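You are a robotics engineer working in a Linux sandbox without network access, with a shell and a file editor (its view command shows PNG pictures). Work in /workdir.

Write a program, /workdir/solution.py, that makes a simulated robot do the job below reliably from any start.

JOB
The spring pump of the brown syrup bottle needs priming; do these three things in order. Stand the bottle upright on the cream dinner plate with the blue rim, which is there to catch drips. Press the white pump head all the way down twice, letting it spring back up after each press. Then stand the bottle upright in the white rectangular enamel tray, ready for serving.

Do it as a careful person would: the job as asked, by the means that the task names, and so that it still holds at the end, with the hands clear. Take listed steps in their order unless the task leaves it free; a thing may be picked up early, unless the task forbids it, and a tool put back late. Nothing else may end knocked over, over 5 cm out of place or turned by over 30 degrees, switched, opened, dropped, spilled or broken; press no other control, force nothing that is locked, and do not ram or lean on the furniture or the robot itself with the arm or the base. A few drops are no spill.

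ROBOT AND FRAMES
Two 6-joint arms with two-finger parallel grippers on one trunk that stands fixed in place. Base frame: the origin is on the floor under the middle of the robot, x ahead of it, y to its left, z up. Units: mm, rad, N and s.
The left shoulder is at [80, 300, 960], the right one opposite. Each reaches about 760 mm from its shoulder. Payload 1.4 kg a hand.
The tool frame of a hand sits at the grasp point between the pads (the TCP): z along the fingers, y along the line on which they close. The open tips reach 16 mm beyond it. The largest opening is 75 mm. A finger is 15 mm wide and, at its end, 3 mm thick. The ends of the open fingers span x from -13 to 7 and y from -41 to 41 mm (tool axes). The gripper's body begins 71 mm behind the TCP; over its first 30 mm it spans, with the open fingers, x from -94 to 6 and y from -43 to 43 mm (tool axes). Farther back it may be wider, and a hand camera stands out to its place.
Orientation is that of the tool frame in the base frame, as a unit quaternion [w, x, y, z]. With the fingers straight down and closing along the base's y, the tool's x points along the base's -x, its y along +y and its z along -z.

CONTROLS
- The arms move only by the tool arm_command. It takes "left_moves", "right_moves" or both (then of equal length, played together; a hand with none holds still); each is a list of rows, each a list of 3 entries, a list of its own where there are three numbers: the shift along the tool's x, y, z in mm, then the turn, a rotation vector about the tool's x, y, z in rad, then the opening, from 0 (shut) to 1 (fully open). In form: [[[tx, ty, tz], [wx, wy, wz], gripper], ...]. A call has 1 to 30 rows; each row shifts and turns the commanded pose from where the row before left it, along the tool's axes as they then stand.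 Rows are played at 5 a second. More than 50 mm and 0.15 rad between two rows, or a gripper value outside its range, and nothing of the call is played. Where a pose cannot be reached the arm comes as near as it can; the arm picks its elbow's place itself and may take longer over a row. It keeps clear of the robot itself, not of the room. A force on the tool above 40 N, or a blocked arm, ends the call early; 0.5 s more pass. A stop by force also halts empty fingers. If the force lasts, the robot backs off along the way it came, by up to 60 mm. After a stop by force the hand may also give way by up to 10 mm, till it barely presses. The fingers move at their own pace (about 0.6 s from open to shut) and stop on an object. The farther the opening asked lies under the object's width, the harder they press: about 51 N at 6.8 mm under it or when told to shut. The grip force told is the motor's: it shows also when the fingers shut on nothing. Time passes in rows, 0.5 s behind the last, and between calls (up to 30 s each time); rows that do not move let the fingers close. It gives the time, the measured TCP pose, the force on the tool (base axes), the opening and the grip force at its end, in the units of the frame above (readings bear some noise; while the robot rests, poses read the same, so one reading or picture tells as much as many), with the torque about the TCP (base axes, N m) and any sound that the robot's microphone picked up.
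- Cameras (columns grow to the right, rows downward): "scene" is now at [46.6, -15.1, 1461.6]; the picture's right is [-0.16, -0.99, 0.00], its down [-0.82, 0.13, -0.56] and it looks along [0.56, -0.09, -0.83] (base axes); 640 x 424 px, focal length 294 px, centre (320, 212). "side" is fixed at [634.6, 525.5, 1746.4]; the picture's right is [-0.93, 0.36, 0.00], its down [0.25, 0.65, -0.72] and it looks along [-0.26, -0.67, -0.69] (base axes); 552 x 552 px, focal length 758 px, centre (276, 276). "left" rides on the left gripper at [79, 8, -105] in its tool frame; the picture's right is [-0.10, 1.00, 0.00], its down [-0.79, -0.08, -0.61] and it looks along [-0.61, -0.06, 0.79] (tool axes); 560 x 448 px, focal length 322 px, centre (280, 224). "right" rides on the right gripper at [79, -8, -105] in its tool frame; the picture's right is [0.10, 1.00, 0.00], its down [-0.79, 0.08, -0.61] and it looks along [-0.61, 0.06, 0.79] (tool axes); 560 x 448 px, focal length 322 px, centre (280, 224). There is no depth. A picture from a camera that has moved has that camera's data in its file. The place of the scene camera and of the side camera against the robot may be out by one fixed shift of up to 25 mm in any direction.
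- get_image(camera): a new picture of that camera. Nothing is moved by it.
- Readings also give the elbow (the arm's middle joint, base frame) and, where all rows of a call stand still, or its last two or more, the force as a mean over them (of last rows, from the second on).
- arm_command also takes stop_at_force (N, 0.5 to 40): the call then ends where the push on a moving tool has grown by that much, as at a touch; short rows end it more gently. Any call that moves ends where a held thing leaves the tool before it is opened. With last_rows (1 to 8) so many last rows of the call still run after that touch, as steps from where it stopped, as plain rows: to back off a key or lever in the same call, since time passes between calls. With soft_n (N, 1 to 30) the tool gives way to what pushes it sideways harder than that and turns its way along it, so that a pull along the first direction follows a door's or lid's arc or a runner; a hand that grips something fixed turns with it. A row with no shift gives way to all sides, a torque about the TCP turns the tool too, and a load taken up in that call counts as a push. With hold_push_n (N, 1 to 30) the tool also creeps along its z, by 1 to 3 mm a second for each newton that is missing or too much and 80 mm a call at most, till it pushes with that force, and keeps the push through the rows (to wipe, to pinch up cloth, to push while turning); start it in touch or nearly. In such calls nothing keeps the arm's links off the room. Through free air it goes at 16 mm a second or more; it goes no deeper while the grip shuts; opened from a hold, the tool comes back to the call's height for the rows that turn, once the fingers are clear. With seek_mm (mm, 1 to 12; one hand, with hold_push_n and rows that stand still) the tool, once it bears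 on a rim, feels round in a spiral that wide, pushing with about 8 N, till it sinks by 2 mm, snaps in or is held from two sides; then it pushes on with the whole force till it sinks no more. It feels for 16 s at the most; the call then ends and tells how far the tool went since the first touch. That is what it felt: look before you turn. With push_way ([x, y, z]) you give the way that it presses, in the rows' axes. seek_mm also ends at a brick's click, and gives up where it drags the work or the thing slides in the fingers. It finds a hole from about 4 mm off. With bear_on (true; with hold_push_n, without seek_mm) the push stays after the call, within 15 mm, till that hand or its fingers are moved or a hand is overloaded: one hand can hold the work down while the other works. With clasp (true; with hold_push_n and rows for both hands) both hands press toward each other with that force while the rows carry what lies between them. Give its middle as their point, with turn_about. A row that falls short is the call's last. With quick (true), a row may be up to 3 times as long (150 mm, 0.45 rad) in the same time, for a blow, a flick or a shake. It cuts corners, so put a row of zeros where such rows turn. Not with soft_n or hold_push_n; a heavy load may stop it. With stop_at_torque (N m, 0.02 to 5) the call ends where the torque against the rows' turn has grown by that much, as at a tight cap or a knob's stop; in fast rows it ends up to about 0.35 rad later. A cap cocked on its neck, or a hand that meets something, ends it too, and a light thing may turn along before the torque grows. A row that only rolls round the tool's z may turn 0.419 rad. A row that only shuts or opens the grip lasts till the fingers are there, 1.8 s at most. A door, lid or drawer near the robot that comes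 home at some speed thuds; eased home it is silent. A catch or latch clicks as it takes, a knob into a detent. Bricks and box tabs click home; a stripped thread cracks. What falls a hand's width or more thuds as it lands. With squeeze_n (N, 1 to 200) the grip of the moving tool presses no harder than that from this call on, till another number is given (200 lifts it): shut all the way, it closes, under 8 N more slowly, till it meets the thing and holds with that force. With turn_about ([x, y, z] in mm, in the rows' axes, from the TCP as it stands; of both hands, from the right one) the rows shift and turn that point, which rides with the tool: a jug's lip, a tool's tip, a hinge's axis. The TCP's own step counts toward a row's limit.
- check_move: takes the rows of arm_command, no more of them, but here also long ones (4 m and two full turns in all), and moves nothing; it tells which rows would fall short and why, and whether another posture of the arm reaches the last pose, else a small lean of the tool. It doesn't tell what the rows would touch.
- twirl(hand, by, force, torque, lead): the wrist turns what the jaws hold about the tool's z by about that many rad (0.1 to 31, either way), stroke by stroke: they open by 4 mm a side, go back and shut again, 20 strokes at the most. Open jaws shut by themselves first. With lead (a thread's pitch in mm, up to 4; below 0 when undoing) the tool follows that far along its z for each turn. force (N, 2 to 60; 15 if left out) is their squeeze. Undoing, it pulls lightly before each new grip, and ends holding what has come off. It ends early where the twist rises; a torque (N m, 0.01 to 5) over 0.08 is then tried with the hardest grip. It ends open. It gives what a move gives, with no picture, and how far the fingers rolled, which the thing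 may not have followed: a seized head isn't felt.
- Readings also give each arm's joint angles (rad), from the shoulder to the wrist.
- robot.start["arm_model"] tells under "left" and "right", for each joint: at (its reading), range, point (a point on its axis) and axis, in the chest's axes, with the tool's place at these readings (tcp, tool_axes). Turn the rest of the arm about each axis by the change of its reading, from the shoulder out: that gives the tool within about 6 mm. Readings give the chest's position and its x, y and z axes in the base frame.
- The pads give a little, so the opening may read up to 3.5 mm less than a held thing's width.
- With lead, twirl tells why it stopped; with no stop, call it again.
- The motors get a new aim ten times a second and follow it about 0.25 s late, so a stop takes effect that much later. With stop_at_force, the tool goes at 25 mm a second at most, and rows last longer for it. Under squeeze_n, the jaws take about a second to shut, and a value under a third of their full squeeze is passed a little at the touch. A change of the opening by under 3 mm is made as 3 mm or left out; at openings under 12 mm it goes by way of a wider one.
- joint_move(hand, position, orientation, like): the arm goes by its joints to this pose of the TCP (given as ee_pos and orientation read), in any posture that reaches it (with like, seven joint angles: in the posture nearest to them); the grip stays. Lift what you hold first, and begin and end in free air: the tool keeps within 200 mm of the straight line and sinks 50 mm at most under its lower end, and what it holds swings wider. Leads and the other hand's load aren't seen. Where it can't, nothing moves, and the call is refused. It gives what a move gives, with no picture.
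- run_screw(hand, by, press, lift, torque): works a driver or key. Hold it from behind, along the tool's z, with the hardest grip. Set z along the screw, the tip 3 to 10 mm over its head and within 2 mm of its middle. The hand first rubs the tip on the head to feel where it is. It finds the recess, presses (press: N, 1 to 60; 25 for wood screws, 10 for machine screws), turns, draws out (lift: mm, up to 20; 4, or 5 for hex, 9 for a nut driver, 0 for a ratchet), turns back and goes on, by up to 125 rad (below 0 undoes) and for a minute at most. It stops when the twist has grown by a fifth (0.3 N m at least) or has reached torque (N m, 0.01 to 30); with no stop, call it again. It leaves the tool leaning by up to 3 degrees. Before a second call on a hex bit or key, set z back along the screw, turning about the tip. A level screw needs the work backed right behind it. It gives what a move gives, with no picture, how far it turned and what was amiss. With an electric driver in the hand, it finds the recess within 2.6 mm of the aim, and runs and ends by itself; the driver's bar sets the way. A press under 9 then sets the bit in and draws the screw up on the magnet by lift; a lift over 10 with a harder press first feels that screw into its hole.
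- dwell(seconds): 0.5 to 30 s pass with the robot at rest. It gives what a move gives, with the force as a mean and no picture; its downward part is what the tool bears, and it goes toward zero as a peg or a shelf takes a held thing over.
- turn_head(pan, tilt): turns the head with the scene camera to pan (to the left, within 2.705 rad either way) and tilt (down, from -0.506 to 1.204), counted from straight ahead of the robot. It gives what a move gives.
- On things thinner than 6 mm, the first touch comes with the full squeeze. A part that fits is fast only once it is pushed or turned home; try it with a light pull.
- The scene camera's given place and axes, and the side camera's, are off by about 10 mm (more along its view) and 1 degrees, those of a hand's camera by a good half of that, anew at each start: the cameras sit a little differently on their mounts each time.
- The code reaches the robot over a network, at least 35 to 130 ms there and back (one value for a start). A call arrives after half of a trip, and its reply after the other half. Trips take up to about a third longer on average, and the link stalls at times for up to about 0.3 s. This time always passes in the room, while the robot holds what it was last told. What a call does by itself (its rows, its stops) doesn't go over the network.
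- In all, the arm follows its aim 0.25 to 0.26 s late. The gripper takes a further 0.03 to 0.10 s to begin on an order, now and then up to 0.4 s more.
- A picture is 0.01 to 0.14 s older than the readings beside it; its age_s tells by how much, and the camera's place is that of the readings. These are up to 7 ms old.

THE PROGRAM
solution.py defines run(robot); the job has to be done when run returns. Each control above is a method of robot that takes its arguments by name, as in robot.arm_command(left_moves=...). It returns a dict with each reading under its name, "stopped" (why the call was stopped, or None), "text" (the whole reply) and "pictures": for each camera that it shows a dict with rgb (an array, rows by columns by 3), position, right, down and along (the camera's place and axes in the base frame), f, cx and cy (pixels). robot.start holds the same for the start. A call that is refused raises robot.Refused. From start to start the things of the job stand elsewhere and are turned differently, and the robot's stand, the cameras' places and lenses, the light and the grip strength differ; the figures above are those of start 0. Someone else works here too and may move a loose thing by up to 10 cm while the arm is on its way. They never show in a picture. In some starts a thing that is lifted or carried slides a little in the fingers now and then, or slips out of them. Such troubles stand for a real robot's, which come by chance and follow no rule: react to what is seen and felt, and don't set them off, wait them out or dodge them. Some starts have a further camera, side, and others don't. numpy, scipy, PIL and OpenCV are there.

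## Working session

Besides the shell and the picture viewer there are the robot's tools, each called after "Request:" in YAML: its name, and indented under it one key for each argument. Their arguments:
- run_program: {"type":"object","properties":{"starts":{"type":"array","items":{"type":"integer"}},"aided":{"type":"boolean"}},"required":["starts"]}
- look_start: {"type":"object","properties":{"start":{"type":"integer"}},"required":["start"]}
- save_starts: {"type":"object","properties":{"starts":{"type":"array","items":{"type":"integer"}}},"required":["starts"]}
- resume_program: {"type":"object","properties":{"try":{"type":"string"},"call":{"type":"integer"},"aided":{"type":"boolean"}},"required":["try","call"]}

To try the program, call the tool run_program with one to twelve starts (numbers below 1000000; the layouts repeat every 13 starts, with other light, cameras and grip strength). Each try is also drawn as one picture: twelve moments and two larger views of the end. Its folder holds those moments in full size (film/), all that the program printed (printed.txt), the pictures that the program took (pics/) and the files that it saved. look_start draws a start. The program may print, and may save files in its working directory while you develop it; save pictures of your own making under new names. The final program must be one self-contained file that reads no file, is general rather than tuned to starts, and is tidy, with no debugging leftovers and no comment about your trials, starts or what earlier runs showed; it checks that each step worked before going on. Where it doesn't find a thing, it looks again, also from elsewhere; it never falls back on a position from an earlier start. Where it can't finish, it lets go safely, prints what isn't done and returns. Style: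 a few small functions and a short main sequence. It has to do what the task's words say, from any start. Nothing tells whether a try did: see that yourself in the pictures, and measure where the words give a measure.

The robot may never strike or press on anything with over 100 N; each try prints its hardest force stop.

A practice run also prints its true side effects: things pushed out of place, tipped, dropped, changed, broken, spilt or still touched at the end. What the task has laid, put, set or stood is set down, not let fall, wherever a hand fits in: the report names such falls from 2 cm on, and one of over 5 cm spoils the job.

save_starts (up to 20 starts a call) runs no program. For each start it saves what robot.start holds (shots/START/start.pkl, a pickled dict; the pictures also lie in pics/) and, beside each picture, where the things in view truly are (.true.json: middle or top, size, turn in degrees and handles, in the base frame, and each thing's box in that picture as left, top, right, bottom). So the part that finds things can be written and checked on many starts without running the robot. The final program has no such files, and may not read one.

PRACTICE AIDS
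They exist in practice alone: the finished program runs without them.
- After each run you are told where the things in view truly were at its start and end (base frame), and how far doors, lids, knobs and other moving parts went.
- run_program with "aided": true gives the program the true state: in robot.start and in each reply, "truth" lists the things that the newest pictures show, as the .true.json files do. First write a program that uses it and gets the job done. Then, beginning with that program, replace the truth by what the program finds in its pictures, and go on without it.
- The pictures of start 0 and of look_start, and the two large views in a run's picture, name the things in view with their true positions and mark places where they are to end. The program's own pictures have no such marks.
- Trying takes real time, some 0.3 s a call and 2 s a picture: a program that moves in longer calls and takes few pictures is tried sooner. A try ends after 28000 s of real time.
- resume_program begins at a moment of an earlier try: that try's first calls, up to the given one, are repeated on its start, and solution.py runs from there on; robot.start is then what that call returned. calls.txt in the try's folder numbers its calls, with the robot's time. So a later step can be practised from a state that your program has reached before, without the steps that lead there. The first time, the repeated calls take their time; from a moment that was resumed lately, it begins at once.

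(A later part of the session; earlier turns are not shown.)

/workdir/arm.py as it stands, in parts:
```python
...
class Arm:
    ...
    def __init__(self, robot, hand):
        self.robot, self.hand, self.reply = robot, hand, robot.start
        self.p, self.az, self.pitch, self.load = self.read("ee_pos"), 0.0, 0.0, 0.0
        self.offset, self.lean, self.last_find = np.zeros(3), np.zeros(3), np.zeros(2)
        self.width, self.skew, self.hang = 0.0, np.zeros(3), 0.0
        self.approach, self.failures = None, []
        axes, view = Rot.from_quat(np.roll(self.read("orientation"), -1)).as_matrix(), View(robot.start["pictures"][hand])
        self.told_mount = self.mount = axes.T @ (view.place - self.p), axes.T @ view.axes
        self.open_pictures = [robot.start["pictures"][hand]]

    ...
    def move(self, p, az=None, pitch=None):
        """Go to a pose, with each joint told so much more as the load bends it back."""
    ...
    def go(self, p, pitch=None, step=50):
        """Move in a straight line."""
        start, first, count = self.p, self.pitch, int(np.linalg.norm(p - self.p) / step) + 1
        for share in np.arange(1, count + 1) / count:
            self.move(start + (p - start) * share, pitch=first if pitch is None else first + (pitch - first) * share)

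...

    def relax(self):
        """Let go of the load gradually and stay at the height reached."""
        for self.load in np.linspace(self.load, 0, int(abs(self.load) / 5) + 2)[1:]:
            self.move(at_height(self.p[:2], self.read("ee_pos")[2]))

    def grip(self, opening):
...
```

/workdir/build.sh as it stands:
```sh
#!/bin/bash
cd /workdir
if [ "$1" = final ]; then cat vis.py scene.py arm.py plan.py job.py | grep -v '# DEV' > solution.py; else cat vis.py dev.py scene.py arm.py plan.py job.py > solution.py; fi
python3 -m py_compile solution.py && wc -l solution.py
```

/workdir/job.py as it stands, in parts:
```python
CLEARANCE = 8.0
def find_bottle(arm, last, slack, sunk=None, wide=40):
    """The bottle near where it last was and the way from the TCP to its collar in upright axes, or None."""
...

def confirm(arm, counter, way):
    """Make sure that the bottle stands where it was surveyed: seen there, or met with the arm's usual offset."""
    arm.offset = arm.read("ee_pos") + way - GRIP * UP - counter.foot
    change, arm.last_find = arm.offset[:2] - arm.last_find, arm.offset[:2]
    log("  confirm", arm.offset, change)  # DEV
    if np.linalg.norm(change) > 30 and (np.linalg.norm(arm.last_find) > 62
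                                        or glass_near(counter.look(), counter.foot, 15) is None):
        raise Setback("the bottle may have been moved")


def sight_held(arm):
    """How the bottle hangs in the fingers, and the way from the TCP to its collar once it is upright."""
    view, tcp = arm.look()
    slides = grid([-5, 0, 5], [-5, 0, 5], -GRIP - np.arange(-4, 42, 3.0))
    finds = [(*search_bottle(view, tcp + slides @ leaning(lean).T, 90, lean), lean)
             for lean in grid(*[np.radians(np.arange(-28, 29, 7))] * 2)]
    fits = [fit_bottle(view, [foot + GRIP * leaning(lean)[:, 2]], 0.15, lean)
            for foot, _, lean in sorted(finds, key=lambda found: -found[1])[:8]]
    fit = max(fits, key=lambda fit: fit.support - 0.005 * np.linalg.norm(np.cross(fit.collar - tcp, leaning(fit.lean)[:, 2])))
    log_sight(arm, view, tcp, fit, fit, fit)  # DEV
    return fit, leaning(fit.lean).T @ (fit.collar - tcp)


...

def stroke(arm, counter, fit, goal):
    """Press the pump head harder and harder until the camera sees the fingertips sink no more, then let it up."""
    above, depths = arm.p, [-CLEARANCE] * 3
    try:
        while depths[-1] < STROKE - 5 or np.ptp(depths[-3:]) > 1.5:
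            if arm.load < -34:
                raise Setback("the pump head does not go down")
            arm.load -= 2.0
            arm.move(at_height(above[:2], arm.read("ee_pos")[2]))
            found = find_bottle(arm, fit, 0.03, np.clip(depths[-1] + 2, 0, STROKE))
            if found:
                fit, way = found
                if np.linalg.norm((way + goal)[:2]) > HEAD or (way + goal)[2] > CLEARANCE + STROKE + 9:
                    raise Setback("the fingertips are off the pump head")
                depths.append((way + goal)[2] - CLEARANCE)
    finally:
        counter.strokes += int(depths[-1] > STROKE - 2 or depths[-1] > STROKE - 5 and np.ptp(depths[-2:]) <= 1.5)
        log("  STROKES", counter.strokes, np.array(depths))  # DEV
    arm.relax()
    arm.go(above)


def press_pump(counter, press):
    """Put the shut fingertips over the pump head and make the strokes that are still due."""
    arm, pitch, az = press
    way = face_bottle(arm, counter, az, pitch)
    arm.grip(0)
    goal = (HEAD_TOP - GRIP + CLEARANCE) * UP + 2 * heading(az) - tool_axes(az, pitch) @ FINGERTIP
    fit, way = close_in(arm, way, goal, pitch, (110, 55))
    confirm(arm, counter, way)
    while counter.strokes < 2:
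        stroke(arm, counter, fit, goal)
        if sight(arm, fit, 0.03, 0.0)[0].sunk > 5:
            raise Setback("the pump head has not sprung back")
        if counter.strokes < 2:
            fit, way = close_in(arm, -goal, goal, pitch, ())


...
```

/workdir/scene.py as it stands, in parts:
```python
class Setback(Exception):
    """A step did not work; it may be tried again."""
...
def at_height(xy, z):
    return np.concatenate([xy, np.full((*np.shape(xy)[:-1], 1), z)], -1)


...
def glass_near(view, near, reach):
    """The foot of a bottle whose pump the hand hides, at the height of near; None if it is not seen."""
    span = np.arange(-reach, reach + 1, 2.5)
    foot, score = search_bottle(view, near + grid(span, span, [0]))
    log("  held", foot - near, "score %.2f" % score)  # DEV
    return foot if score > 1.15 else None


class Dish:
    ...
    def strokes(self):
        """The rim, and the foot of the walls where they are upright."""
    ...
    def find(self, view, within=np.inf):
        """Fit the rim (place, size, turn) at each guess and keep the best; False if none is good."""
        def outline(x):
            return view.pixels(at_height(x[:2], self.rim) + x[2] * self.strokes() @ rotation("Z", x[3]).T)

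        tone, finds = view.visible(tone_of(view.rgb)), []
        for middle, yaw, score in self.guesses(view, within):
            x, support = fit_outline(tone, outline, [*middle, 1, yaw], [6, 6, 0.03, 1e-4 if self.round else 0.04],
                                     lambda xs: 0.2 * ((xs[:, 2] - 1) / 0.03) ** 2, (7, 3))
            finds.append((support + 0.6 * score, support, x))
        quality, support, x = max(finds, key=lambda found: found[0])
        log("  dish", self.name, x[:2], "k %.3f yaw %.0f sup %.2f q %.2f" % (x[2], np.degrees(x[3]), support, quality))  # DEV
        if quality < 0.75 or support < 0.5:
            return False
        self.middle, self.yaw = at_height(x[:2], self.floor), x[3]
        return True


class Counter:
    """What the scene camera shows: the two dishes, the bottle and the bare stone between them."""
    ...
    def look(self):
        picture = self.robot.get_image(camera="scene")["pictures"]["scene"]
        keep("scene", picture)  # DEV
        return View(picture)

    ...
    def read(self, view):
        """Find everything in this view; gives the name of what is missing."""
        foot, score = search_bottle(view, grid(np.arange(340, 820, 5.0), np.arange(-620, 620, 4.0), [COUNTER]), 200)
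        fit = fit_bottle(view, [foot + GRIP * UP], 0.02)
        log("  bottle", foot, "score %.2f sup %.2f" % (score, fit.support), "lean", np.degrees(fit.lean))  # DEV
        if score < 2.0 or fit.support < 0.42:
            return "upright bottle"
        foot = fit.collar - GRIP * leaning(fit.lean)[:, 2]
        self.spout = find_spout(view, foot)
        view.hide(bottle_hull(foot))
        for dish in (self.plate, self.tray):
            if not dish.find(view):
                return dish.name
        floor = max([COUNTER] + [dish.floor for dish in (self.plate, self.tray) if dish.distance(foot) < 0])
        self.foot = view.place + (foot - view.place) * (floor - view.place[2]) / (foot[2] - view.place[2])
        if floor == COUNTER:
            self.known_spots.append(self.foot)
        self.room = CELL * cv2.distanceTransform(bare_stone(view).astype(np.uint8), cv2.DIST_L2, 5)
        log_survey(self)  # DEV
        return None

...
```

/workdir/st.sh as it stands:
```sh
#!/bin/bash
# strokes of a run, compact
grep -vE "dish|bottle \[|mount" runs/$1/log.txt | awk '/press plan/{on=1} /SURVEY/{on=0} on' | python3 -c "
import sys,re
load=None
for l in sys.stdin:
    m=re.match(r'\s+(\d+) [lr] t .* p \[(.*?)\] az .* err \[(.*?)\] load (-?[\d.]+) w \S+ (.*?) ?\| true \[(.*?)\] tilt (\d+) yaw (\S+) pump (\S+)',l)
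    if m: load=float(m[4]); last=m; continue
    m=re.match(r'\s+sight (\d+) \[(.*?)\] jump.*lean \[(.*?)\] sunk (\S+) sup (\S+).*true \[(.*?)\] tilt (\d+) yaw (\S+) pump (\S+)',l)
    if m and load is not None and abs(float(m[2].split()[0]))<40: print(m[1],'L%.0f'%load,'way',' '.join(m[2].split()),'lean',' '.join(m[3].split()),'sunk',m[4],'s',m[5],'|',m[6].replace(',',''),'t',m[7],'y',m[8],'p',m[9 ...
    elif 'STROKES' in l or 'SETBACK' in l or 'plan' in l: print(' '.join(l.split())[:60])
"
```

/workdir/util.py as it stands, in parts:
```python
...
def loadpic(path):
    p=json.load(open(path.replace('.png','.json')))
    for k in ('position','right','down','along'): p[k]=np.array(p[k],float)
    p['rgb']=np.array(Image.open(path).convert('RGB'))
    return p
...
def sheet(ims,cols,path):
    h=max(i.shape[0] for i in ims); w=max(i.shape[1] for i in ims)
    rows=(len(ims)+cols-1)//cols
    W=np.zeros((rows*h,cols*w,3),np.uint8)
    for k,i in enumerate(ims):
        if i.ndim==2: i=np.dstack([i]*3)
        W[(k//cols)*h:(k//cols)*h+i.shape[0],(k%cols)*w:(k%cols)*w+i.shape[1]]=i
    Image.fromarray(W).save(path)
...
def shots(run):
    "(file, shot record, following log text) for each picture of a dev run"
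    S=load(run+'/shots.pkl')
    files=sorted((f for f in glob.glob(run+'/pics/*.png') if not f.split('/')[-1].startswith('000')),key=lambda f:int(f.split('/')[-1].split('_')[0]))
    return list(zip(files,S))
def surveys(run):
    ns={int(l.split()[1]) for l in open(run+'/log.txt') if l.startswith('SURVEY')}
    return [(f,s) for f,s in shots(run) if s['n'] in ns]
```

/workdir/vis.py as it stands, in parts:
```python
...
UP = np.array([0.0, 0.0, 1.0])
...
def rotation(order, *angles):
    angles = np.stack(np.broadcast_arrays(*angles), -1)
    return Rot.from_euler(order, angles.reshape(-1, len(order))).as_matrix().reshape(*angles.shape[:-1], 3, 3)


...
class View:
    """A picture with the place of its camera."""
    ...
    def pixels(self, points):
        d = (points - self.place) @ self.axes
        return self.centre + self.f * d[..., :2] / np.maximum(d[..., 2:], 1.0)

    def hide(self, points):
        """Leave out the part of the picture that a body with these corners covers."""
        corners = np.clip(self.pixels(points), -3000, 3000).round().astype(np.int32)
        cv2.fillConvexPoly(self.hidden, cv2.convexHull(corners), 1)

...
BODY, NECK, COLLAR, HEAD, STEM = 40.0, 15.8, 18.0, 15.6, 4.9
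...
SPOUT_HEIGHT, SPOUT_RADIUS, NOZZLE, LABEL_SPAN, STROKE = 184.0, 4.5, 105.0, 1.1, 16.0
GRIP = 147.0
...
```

```bash
cd /workdir && grep -E "dish|SURVEY" runs/020_start37/log.txt | cut -c1-100 | head -24; python3 - <<'E'
from util import *
S=shots('runs/020_start37')
a=[f for f,s in S if s['n']==25][0]; b=[f for f,s in S if s['n']==38][0]
print(a,b)
sheet([np.array(Image.open(x).convert('RGB')) for x in (a,b)],2,'pics/v1.png')
E
grep -h "dish" runs/019_*/log.txt runs/020_*/log.txt | awk '{print $2, $(NF-2), $NF}' | sort -k3 -n | head -40 | tr '\n' ';'
```

```text
  dish plate [ 703.8 -305.6] k 1.038 yaw 0 sup 0.85 q 1.31
  dish tray [581.1 273. ] k 0.974 yaw 9 sup 0.61 q 0.96
SURVEY 4 foot [544.9 -48.3 900. ] spout -24 plate [ 703.8 -305.6  905. ] tray [581.1 273.  907. ] re
  dish plate [ 704.4 -306. ] k 1.042 yaw 0 sup 0.76 q 1.21
  dish tray [ 697.5 -277.4] k 0.989 yaw 66 sup 0.52 q 0.98
SURVEY 25 foot [ 601.5 -123.8  900. ] spout -26 plate [ 704.4 -306.   905. ] tray [ 697.5 -277.4  90
  dish plate [ 704.4 -306.7] k 1.042 yaw 0 sup 0.75 q 1.20
  dish tray [581.2 271.3] k 0.972 yaw 10 sup 0.62 q 0.98
SURVEY 49 foot [ 601.5 -123.9  900. ] spout -26 plate [ 704.4 -306.7  905. ] tray [581.2 271.3 907. 
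  dish plate [ 700.1 -304. ] k 1.027 yaw 0 sup 0.84 q 1.24
  dish plate [ 699.5 -305. ] k 1.025 yaw 0 sup 0.83 q 1.13
  dish tray [580.9 272.9] k 0.973 yaw 9 sup 0.62 q 0.98
SURVEY 112 foot [ 698.7 -298.3  905. ] spout -44 plate [ 699.5 -305.   905. ] tray [580.9 272.9 907.
  dish plate [ 699.6 -305. ] k 1.025 yaw 0 sup 0.83 q 1.13
  dish tray [581.1 273. ] k 0.974 yaw 9 sup 0.62 q 0.97
SURVEY 113 foot [ 699.1 -298.5  905. ] spout -44 plate [ 699.6 -305.   905. ] tray [581.1 273.  907.
  dish plate [ 700.  -303.6] k 1.026 yaw -0 sup 0.78 q 1.17
  dish plate [ 696.7 -296.3] k 0.996 yaw -0 sup 0.78 q 1.12
  dish plate [ 700.5 -302. ] k 1.014 yaw -0 sup 0.76 q 1.15
  dish plate [ 699.5 -305. ] k 1.025 yaw 0 sup 0.83 q 1.15
  dish tray [581.1 271.3] k 0.972 yaw 10 sup 0.63 q 0.98
SURVEY 170 foot [ 687.9 -295.   905. ] spout -38 plate [ 699.5 -305.   905. ] tray [581.1 271.3 907.
  dish plate [ 699.5 -305. ] k 1.025 yaw 0 sup 0.83 q 1.13
  dish tray [581.2 271.3] k 0.972 yaw 10 sup 0.62 q 0.97
runs/020_start37/pics/029_scene.png runs/020_start37/pics/044_right.png
tray 0.62 0.83;plate 0.64 0.85;plate 0.65 0.87;plate 0.70 0.93;tray 0.70 0.93;plate 0.72 0.95;plate 0.72 0.95;plate 0.72 0.95;plate 0.70 0.96;plate 0.70 0.96;tray 0.61 0.96;plate 0.71 0.97;tray 0.62 0.97;tray 0.62 0.97;tray 0.62 0.97;plate 0.65 0.98;plate 0.71 0.98;plate 0.75 0.98;tray 0.52 0.98;tray 0.62 0.98;tray 0.62 0.98;tray 0.62 0.98;tray 0.63 0.98;plate 0.73 0.99;tray 0.62 0.99;tray 0.63 0.99;tray 0.64 0.99;plate 0.77 1.01;tray 0.67 1.01;plate 0.77 1.02;tray 0.61 1.02;tray 0.71 1.02;tray 0.79 1.02;tray 0.61 1.03;plate 0.70 1.04;plate 0.85 1.04;plate 0.86 1.04;tray 0.66 1.04;tray 0.66 1.04;tray 0.67 1.04;
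```

View /workdir/pics/v1.png

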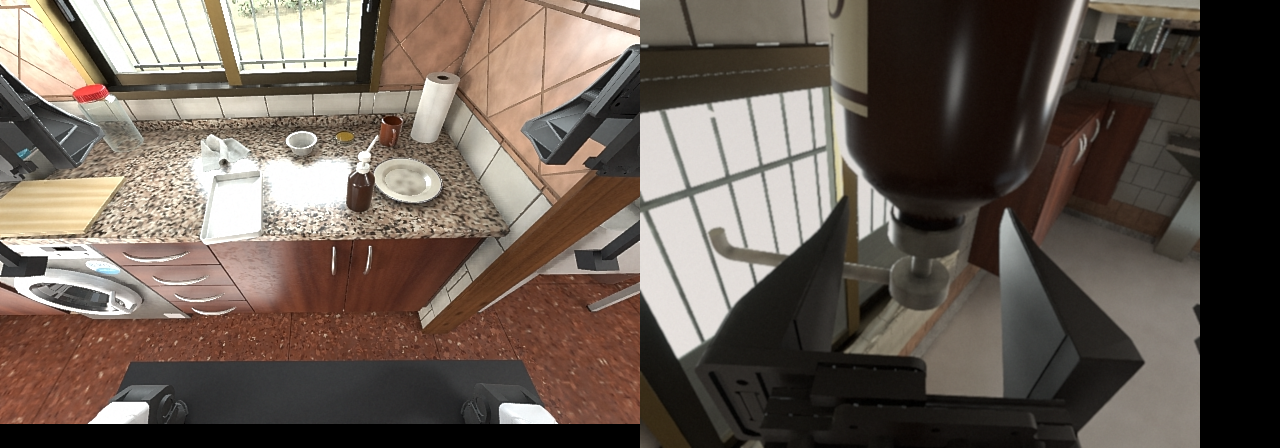

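```bash
cd /workdir && python3 - <<'E'
s=open('scene.py').read()
s=s.replace('''            if not dish.find(view):
                return dish.name
''','''            if not dish.find(view):
                return dish.name
            view.hide(at_height(dish.middle[:2], dish.rim) + dish.strokes().reshape(-1, 3) @ rotation("Z", dish.yaw).T)
''')
s=s.replace('''        quality, support, x = max(finds, key=lambda found: found[0])
''','''        quality, support, x = max(finds, key=lambda found: found[0])
        self.finds = finds  # DEV
''')
open('scene.py','w').write(s)

s=open('arm.py').read()
s=s.replace('''    def relax(self):
        """Let go of the load gradually and stay at the height reached."""
        for self.load in np.linspace(self.load, 0, int(abs(self.load) / 5) + 2)[1:]:
            self.move(at_height(self.p[:2], self.read("ee_pos")[2]))
''','''    def relax(self, toward=None):
        """Let go of the load gradually and stay at the height reached."""
        end = self.p if toward is None else toward
        for x, y, self.load in np.linspace([*self.p[:2], self.load], [*end[:2], 0], int(abs(self.load) / 5) + 2)[1:]:
            self.move(np.array([x, y, self.read("ee_pos")[2]]))
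''')
s=s.replace("self.offset, self.lean, self.last_find = np.zeros(3), np.zeros(3), np.zeros(2)","self.offset, self.lean, self.offsets = np.zeros(3), np.zeros(3), [np.zeros(2)]")
open('arm.py','w').write(s)

s=open('job.py').read()
a=s.index('def stroke('); b=s.index('def press_pump')
s=s[:a]+'''def stroke(arm, counter, fit, goal):
    """Press harder and harder, keeping the fingertips mid-head, until the camera sees them sink no more; then let up."""
    above, aim, depths, astray = arm.p, arm.p[:2], [-CLEARANCE] * 3, 0
    try:
        while depths[-1] < STROKE - 5 or np.ptp(depths[-3:]) > 1.5:
            if astray > 1 or arm.load < -34:
                raise Setback("the fingertips are off the pump head" if astray > 1 else "the pump head does not go down")
            arm.load -= 2.0
            arm.move(at_height(aim, arm.read("ee_pos")[2]))
            found = find_bottle(arm, fit, 0.03, np.clip(depths[-1] + 2, 0, STROKE))
            if found:
                miss = found[1] + goal
                aim = aim + np.clip(0.4 * miss[:2], -3, 3)
                astray = 0 if np.linalg.norm(miss[:2]) < HEAD and miss[2] < CLEARANCE + STROKE + 9 else astray + 1
                if not astray:
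                    fit, depths = found[0], depths + [miss[2] - CLEARANCE]
    finally:
        counter.strokes += int(depths[-1] > STROKE - 2 or depths[-1] > STROKE - 5 and np.ptp(depths[-2:]) <= 1.5)
        log("  STROKES", counter.strokes, np.array(depths))  # DEV
    arm.relax(above)
    arm.go(above)


'''+s[b:]
a=s.index('def confirm('); b=s.index('def sight_held')
s=s[:a]+'''def confirm(arm, counter, way):
    """Make sure that the bottle stands where it was surveyed: seen there, or met with an offset met before."""
    arm.offset = arm.read("ee_pos") + way - GRIP * UP - counter.foot
    news = np.linalg.norm(arm.offset[:2] - arm.offsets, axis=1).min()
    arm.offsets.append(arm.offset[:2])
    log("  confirm", arm.offset, news)  # DEV
    if news > 30 and (np.linalg.norm(arm.offset[:2]) > 62 or glass_near(counter.look(), counter.foot, 15) is None):
        raise Setback("the bottle may have been moved")


'''+s[b:]
open('job.py','w').write(s)
E
cat > t_margin.py <<'E'
for f in ('vis','scene'): exec(open(f+'.py').read())
from util import *
import sys
np.set_printoptions(precision=1,suppress=True,linewidth=200)
def log(*a): pass
keep=log_curve=log_survey=log
for run in sorted(sum((glob.glob('runs/%s_start*'%a) for a in sys.argv[1:]),[])):
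    out=[]
    S=surveys(run); c=Counter(None)
    for f,s in S:
        miss=c.read(View(loadpic(f)))
        row=[]
        for d,n in ((c.plate,'dirty plate'),(c.tray,'enamel tray')):
            t=np.array(s['true'][n]['centre'][:2])
            good=[q for q,_,x in d.finds if np.linalg.norm(x[:2]-t)<65]; bad=[q for q,_,x in d.finds if np.linalg.norm(x[:2]-t)>=65]
            row+=[max(good or [0]),max(bad or [0])]
        out.append(row)
    o=np.array(out); print(run[5:],'plate min %.2f margin %.2f | tray min %.2f margin %.2f'%(o[:,0].min(),(o[:,0]-o[:,1]).min(),o[:,2].min(),(o[:,2]-o[:,3]).min()),flush=True)
E
./build.sh; (python3 t_margin.py 019 018 > /tmp/m1.txt &  python3 t_margin.py 020 > /tmp/m2.txt; wait); cat /tmp/m1.txt /tmp/m2.txt
```

```text
1062 solution.py
018_start10 plate min 1.10 margin 0.41 | tray min 0.88 margin 0.10
018_start11 plate min 1.19 margin 0.55 | tray min 0.95 margin 0.19
018_start2 plate min 0.88 margin 0.24 | tray min 1.10 margin 0.39
018_start6 plate min 1.13 margin 0.35 | tray min 1.04 margin 0.31
018_start8 plate min 1.12 margin 0.39 | tray min 1.14 margin 0.38
018_start9 plate min 1.22 margin 0.45 | tray min 1.12 margin 0.35
019_start1 plate min 1.19 margin 0.54 | tray min 1.05 margin 0.21
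019_start12 plate min 1.16 margin 0.46 | tray min 1.07 margin 0.34
019_start2 plate min 0.85 margin 0.20 | tray min 1.09 margin 0.37
019_start4 plate min 1.26 margin 0.49 | tray min 1.14 margin 0.38
019_start5 plate min 1.17 margin 0.36 | tray min 1.20 margin 0.47
019_start7 plate min 1.23 margin 0.56 | tray min 1.09 margin 0.37
020_start26 plate min 1.18 margin 0.40 | tray min 1.01 margin 0.31
020_start27 plate min 1.11 margin 0.42 | tray min 1.04 margin 0.24
020_start28 plate min 0.93 margin 0.13 | tray min 1.10 margin 0.27
020_start29 plate min 1.04 margin 0.23 | tray min 1.02 margin 0.11
020_start30 plate min 1.30 margin 0.54 | tray min 1.04 margin 0.32
020_start31 plate min 1.05 margin 0.36 | tray min 1.02 margin 0.34
020_start32 plate min 1.20 margin 0.48 | tray min 1.05 margin 0.33
020_start33 plate min 1.18 margin 0.42 | tray min 1.09 margin 0.29
020_start34 plate min 1.26 margin 0.48 | tray min 1.19 margin 0.45
020_start35 plate min 1.36 margin 0.61 | tray min 1.04 margin 0.24
020_start36 plate min 1.08 margin 0.30 | tray min 0.92 margin 0.17
020_start37 plate min 1.13 margin 0.48 | tray min 0.88 margin 0.14
```

```bash
cd /workdir && cat > t_margin2.py <<'E'
for f in ('vis','scene'): exec(open(f+'.py').read())
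from util import *
import sys
np.set_printoptions(precision=2,suppress=True,linewidth=200)
def log(*a): pass
keep=log_curve=log_survey=log
ims=[]
for run,name in (('018_start10','tray'),('020_start28','plate'),('020_start29','tray'),('020_start37','tray'),('020_start36','tray'),('019_start2','plate')):
    c=Counter(None); worst=None
    for f,s in surveys('runs/'+run):
        p=loadpic(f); v=View(p); c.read(v); d=getattr(c,name)
        t=np.array(s['true']['dirty plate' if name=='plate' else 'enamel tray']['centre'][:2])
        g=max((k for k in d.finds if np.linalg.norm(k[2][:2]-t)<65),key=lambda k:k[0]); b=max((k for k in d.finds if np.linalg.norm(k[2][:2]-t)>=65),key=lambda k:k[0])
        if worst is None or g[0]-b[0]<worst[0]: worst=(g[0]-b[0],g,b,p,v)
    _,g,b,p,v=worst; print(run,name,'good %.2f %.2f'%g[:2],g[2],'bad %.2f %.2f'%b[:2],b[2])
    im=cv2.resize(p['rgb'],None,fx=2,fy=2,interpolation=cv2.INTER_CUBIC)
    for k,col in ((g,(0,255,0)),(b,(255,0,0))):
        x=k[2]; px=v.pixels(at_height(x[:2], d.rim) + x[2] * d.strokes() @ rotation("Z", x[3]).T)
        for q in px[:,::3].reshape(-1,2): cv2.circle(im,tuple((2*q+0.5).round().astype(int).tolist()),1,col,-1)
    ims.append(im[240:600,300:1020])
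sheet(ims,2,'pics/v1.png')
E
python3 t_margin2.py
```

```text
018_start10 tray good 0.94 0.61 [571.41 275.47   1.02   0.2 ] bad 0.84 0.51 [ 529.93 -414.8     0.98    0.63]
020_start28 plate good 0.93 0.71 [ 591.31 -134.25    0.99   -0.  ] bad 0.80 0.49 [485.47 563.4    1.02   0.  ]
020_start29 tray good 1.02 0.61 [459.91 274.68   1.03   1.9 ] bad 0.91 0.47 [583.49  -8.18   0.95   2.87]
020_start37 tray good 0.88 0.66 [581.55 272.97   0.98   0.17] bad 0.74 0.42 [401.12 176.58   0.98   0.74]
020_start36 tray good 0.92 0.68 [615.57 279.55   1.     0.23] bad 0.75 0.41 [309.11 305.85   1.06   1.58]
019_start2 plate good 0.85 0.64 [ 597.16 -177.49    1.02    0.  ] bad 0.65 0.29 [475.69 501.61   1.01   0.  ]
```

View /workdir/pics/v1.png

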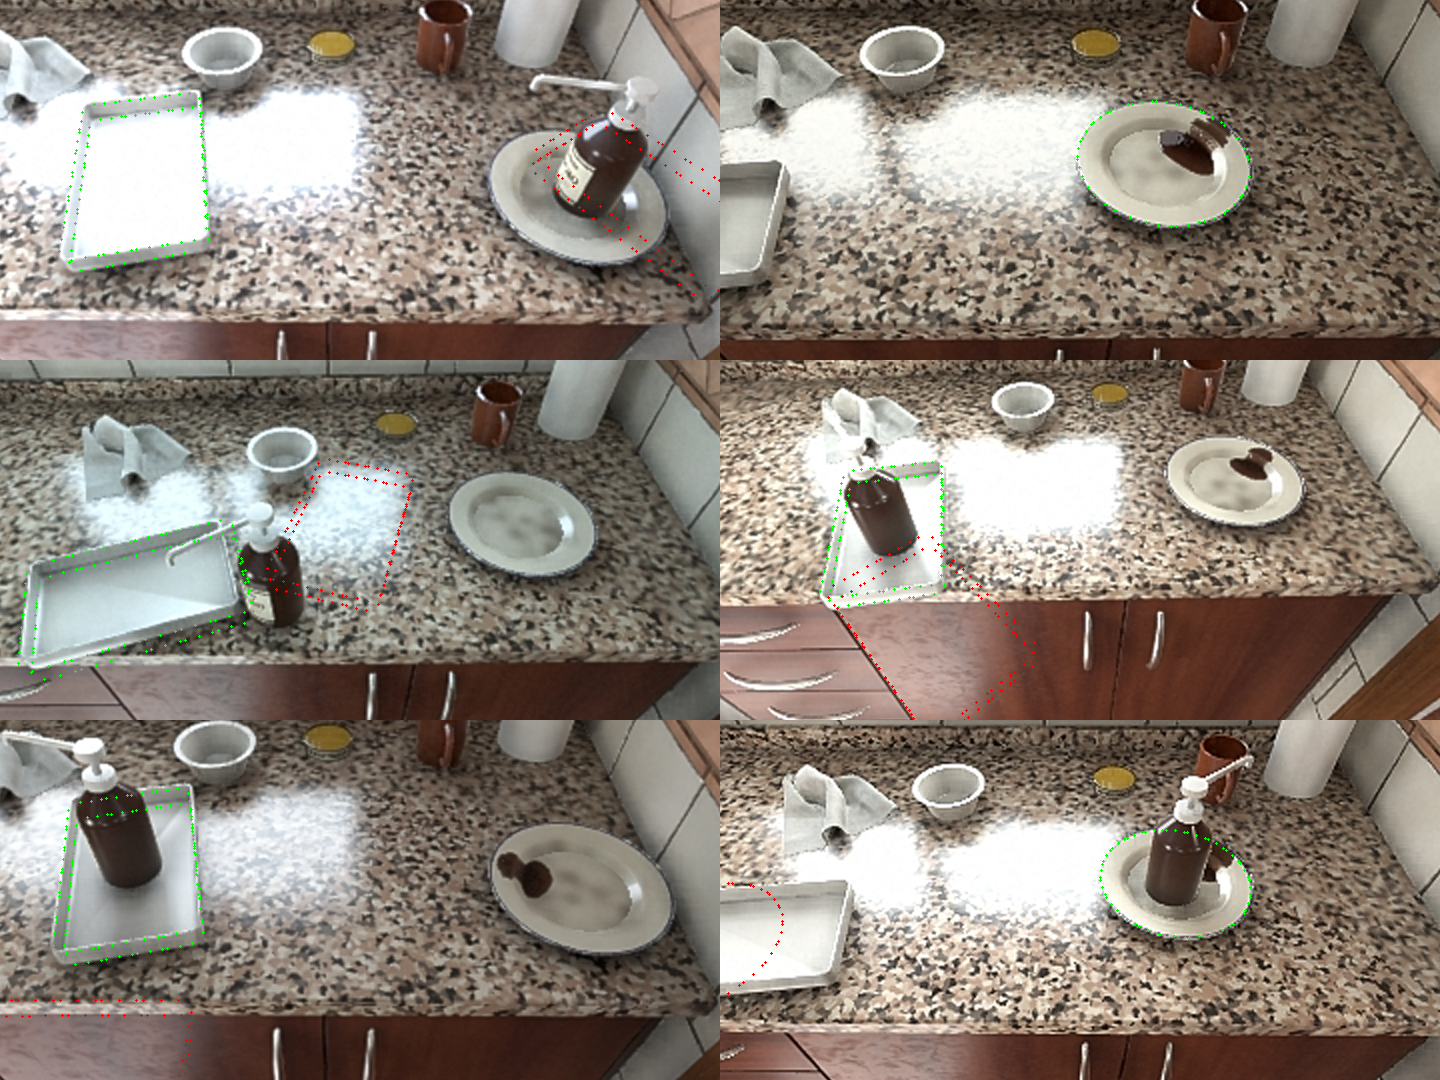

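```bash
cd /workdir && python3 - <<'E'
s=open('scene.py').read()
s=s.replace('''            finds.append((support + 0.6 * score, support, x))
        quality, support, x = max(finds, key=lambda found: found[0])
        self.finds = finds  # DEV
''','''            nearby = self.middle is not None and np.linalg.norm(x[:2] - self.middle[:2]) < 130
            finds.append((support + 0.6 * score, support, x, nearby))
        quality, support, x, _ = max(finds, key=lambda found: found[0] + 0.1 * found[3])
''')
open('scene.py','w').write(s)
E
./build.sh
```

```text
1062 solution.py
```

Request:
run_program:
  starts: [27,28,31,11,39,42,43,45]
  aided: true

```text
start 27: the program ran to its end; ended at 281 s after 351 calls; force stops 0; side effects: none; picture: runs/021_start27/film.png
truly, at the start (base frame, mm): cocoa syrup bottle middle [504.0, -47.0, 977.0], turned -62.0 degrees; dirty plate middle [584.0, -318.0, 912.0], turned 125.0 degrees; syrup pump middle [484.0, -58.0, 1080.0], slid to -0.0 (shut 0.0, open 16.0); enamel tray middle [496.0, 313.0, 915.0], turned -51.0 degrees; left window cupboard door middle [408.0, 239.0, 503.0], turned to 0.0 degrees (shut 0.0, open 100.0); right window cupboard door middle [408.0, -204.0, 504.0], turned to 0.0 degrees (shut 0.0, open 88.0)
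truly, at the end (base frame, mm): cocoa syrup bottle middle [494.0, 310.0, 981.0], turned 133.0 degrees; dirty plate middle [584.0, -318.0, 912.0], turned 125.0 degrees; syrup pump middle [511.0, 325.0, 1084.0], slid to -0.0 (shut 0.0, open 16.0); enamel tray middle [496.0, 313.0, 915.0], turned -51.0 degrees
truly, parts that move: syrup pump slides from 0 (shut) to 16 (open) mm: -0 at the start, -0 to 16 on the way, -0 at the end; left window cupboard door turns from 0 (shut) to 100 (open) degrees: 0 at the start, 0 to 0 on the way, 0 at the end; right window cupboard door turns from 0 (shut) to 88 (open) degrees: 0 at the start, 0 to 0 on the way, 0 at the end
Setback: the hand's camera does not make out the bottle.
The bottle is primed and stands in the tray.

start 28: the program ran to its end; ended at 260 s after 336 calls; force stops 0; side effects: none; picture: runs/021_start28/film.png
truly, at the start (base frame, mm): cocoa syrup bottle middle [501.0, 35.0, 977.0], turned 20.0 degrees; dirty plate middle [606.0, -176.0, 912.0], turned 163.0 degrees; syrup pump middle [509.0, 13.0, 1080.0], slid to -0.0 (shut 0.0, open 16.0); enamel tray middle [494.0, 437.0, 915.0], turned -83.0 degrees; right window cupboard door middle [408.0, -304.0, 504.0], turned to 0.0 degrees (shut 0.0, open 88.0); left window cupboard door middle [408.0, 139.0, 503.0], turned to 0.0 degrees (shut 0.0, open 100.0); top kitchen drawer middle [610.0, 573.0, 752.0], slid to 0.0 (shut 0.0, open 432.0)
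truly, at the end (base frame, mm): cocoa syrup bottle middle [490.0, 434.0, 981.0], turned 158.0 degrees; dirty plate middle [606.0, -176.0, 912.0], turned 163.0 degrees; syrup pump middle [499.0, 455.0, 1084.0], slid to -0.0 (shut 0.0, open 16.0); enamel tray middle [494.0, 437.0, 915.0], turned -83.0 degrees
truly, parts that move: syrup pump slides from 0 (shut) to 16 (open) mm: -0 at the start, -0 to 16 on the way, -0 at the end; right window cupboard door turns from 0 (shut) to 88 (open) degrees: 0 at the start, 0 to 0 on the way, 0 at the end; left window cupboard door turns from 0 (shut) to 100 (open) degrees: 0 at the start, 0 to 0 on the way, 0 at the end; top kitchen drawer slides from 0 (shut) to 432 (open) mm: 0 at the start, 0 to 0 on the way, 0 at the end
Setback: the bottle may have been moved.
Setback: the bottle may have been moved.
The bottle is primed and stands in the tray.

start 31: the program ran to its end; ended at 192 s after 247 calls; force stops 0; side effects: none; picture: runs/021_start31/film.png
truly, at the start (base frame, mm): cocoa syrup bottle middle [638.0, 77.0, 977.0], turned 152.0 degrees; dirty plate middle [517.0, -259.0, 912.0], turned 86.0 degrees; syrup pump middle [649.0, 97.0, 1080.0], slid to -0.0 (shut 0.0, open 16.0); enamel tray middle [496.0, 319.0, 915.0], turned -134.0 degrees; right window cupboard door middle [408.0, -254.0, 504.0], turned to 0.0 degrees (shut 0.0, open 88.0); top kitchen drawer middle [610.0, 623.0, 752.0], slid to 0.0 (shut 0.0, open 432.0); left window cupboard door middle [408.0, 189.0, 503.0], turned to 0.0 degrees (shut 0.0, open 100.0)
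truly, at the end (base frame, mm): cocoa syrup bottle middle [487.0, 318.0, 981.0], turned 177.0 degrees; dirty plate middle [517.0, -259.0, 912.0], turned 86.0 degrees; syrup pump middle [488.0, 341.0, 1084.0], slid to -0.0 (shut 0.0, open 16.0); enamel tray middle [496.0, 319.0, 915.0], turned -134.0 degrees
truly, parts that move: syrup pump slides from 0 (shut) to 16 (open) mm: -0 at the start, -0 to 16 on the way, -0 at the end; right window cupboard door turns from 0 (shut) to 88 (open) degrees: 0 at the start, 0 to 0 on the way, 0 at the end; top kitchen drawer slides from 0 (shut) to 432 (open) mm: 0 at the start, 0 to 0 on the way, 0 at the end; left window cupboard door turns from 0 (shut) to 100 (open) degrees: 0 at the start, 0 to 0 on the way, 0 at the end
The bottle is primed and stands in the tray.

start 11: the program ran to its end; ended at 295 s after 352 calls; force stops 0; side effects: none; picture: runs/021_start11/film.png
truly, at the start (base frame, mm): cocoa syrup bottle middle [541.0, -45.0, 977.0], turned 65.0 degrees; dirty plate middle [689.0, -293.0, 912.0], turned 30.0 degrees; syrup pump middle [562.0, -55.0, 1080.0], slid to -0.0 (shut 0.0, open 16.0); enamel tray middle [592.0, 277.0, 915.0], turned 9.0 degrees; right window cupboard door middle [508.0, -304.0, 504.0], turned to 0.0 degrees (shut 0.0, open 88.0)
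truly, at the end (base frame, mm): cocoa syrup bottle middle [588.0, 279.0, 981.0], turned 132.0 degrees; dirty plate middle [689.0, -293.0, 912.0], turned 30.0 degrees; syrup pump middle [605.0, 295.0, 1084.0], slid to -0.0 (shut 0.0, open 16.0); enamel tray middle [592.0, 277.0, 915.0], turned 9.0 degrees
truly, parts that move: syrup pump slides from 0 (shut) to 16 (open) mm: -0 at the start, -0 to 16 on the way, -0 at the end; right window cupboard door turns from 0 (shut) to 88 (open) degrees: 0 at the start, 0 to 0 on the way, 0 at the end; top kitchen drawer slides from 0 (shut) to 432 (open) mm: 0 at the start, 0 to 0 on the way, 0 at the end
Setback: the right arm was stopped (stopped (right hand): the arm was blocked (hand on something outside); the commanded pose is now the measured one).
Setback: the right arm was stopped (stopped (right hand): the arm was blocked (hand on something outside); the commanded pose is now the measured one).
The bottle is primed and stands in the tray.

start 39: the program ran to its end; ended at 267 s after 295 calls; force stops 0; side effects: none; picture: runs/021_start39/film.png
truly, at the start (base frame, mm): cocoa syrup bottle middle [421.0, -81.0, 977.0], turned -73.0 degrees; dirty plate middle [505.0, -417.0, 912.0], turned 173.0 degrees; syrup pump middle [399.0, -88.0, 1080.0], slid to -0.0 (shut 0.0, open 16.0); enamel tray middle [496.0, 88.0, 915.0], turned -7.0 degrees
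truly, at the end (base frame, mm): cocoa syrup bottle middle [495.0, 89.0, 981.0], turned 71.0 degrees; dirty plate middle [505.0, -417.0, 912.0], turned 173.0 degrees; syrup pump middle [517.0, 81.0, 1084.0], slid to -0.0 (shut 0.0, open 16.0); enamel tray middle [496.0, 88.0, 915.0], turned -7.0 degrees
truly, parts that move: syrup pump slides from 0 (shut) to 16 (open) mm: -0 at the start, -0 to 16 on the way, -0 at the end
Setback: the bottle may have been moved.
The bottle is primed and stands in the tray.

start 42: the program ran to its end; ended at 195 s after 233 calls; force stops 0; side effects: none; picture: runs/021_start42/film.png
truly, at the start (base frame, mm): cocoa syrup bottle middle [485.0, 40.0, 977.0], turned -147.0 degrees; dirty plate middle [600.0, -278.0, 912.0], turned 91.0 degrees; syrup pump middle [473.0, 59.0, 1080.0], slid to -0.0 (shut 0.0, open 16.0); enamel tray middle [473.0, 305.0, 915.0], turned -72.0 degrees; right window cupboard door middle [408.0, -304.0, 504.0], turned to 0.0 degrees (shut 0.0, open 88.0); left window cupboard door middle [408.0, 139.0, 503.0], turned to 0.0 degrees (shut 0.0, open 100.0)
truly, at the end (base frame, mm): cocoa syrup bottle middle [485.0, 284.0, 981.0], turned -126.0 degrees; dirty plate middle [600.0, -278.0, 912.0], turned 91.0 degrees; syrup pump middle [466.0, 297.0, 1084.0], slid to -0.0 (shut 0.0, open 16.0); enamel tray middle [473.0, 305.0, 915.0], turned -72.0 degrees
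truly, parts that move: syrup pump slides from 0 (shut) to 16 (open) mm: -0 at the start, -0 to 16 on the way, -0 at the end; right window cupboard door turns from 0 (shut) to 88 (open) degrees: 0 at the start, 0 to 0 on the way, 0 at the end; left window cupboard door turns from 0 (shut) to 100 (open) degrees: 0 at the start, 0 to 0 on the way, 0 at the end; shutter crank turns from 0 (shut) to 3600 (open) degrees: 2614.7 at the start, 2614.7 to 2614.7 on the way, 2614.7 at the end; top kitchen drawer slides from 0 (shut) to 432 (open) mm: 0 at the start, 0 to 0 on the way, 0 at the end
Setback: the right arm was stopped (stopped (right hand): the arm was blocked (hand on something outside); the commanded pose is now the measured one).
The bottle is primed and stands in the tray.

start 43: the program ran to its end; ended at 196 s after 225 calls; force stops 0; side effects: none; picture: runs/021_start43/film.png
truly, at the start (base frame, mm): cocoa syrup bottle middle [608.0, -24.0, 977.0], turned 89.0 degrees; dirty plate middle [473.0, -305.0, 912.0], turned 95.0 degrees; syrup pump middle [631.0, -24.0, 1080.0], slid to -0.0 (shut 0.0, open 16.0); enamel tray middle [459.0, 285.0, 915.0], turned 43.0 degrees; top kitchen drawer middle [560.0, 523.0, 752.0], slid to 0.0 (shut 0.0, open 432.0)
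truly, at the end (base frame, mm): cocoa syrup bottle middle [441.0, 273.0, 981.0], turned 94.0 degrees; dirty plate middle [473.0, -305.0, 912.0], turned 95.0 degrees; syrup pump middle [464.0, 274.0, 1084.0], slid to -0.0 (shut 0.0, open 16.0); enamel tray middle [459.0, 285.0, 915.0], turned 43.0 degrees
truly, parts that move: syrup pump slides from 0 (shut) to 16 (open) mm: -0 at the start, -0 to 16 on the way, -0 at the end; top kitchen drawer slides from 0 (shut) to 432 (open) mm: 0 at the start, 0 to 0 on the way, 0 at the end
The bottle is primed and stands in the tray.

start 45: the program ran to its end; ended at 210 s after 262 calls; force stops 0; side effects: none; picture: runs/021_start45/film.png
truly, at the start (base frame, mm): cocoa syrup bottle middle [632.0, -68.0, 977.0], turned -88.0 degrees; dirty plate middle [561.0, -295.0, 912.0], turned -92.0 degrees; syrup pump middle [609.0, -69.0, 1080.0], slid to -0.0 (shut 0.0, open 16.0); enamel tray middle [527.0, 213.0, 915.0], turned -103.0 degrees; top kitchen drawer middle [610.0, 473.0, 752.0], slid to 0.0 (shut 0.0, open 432.0); right window cupboard door middle [408.0, -404.0, 504.0], turned to 0.0 degrees (shut 0.0, open 88.0)
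truly, at the end (base frame, mm): cocoa syrup bottle middle [525.0, 198.0, 981.0], turned -158.0 degrees; dirty plate middle [561.0, -295.0, 912.0], turned -92.0 degrees; syrup pump middle [517.0, 219.0, 1084.0], slid to -0.0 (shut 0.0, open 16.0); enamel tray middle [527.0, 213.0, 915.0], turned -103.0 degrees
truly, parts that move: syrup pump slides from 0 (shut) to 16 (open) mm: -0 at the start, -0 to 16 on the way, -0 at the end; top kitchen drawer slides from 0 (shut) to 432 (open) mm: 0 at the start, 0 to 0 on the way, 0 at the end; right window cupboard door turns from 0 (shut) to 88 (open) degrees: 0 at the start, 0 to 0 on the way, 0 at the end
Setback: the bottle may have been moved.
The bottle is primed and stands in the tray.
```

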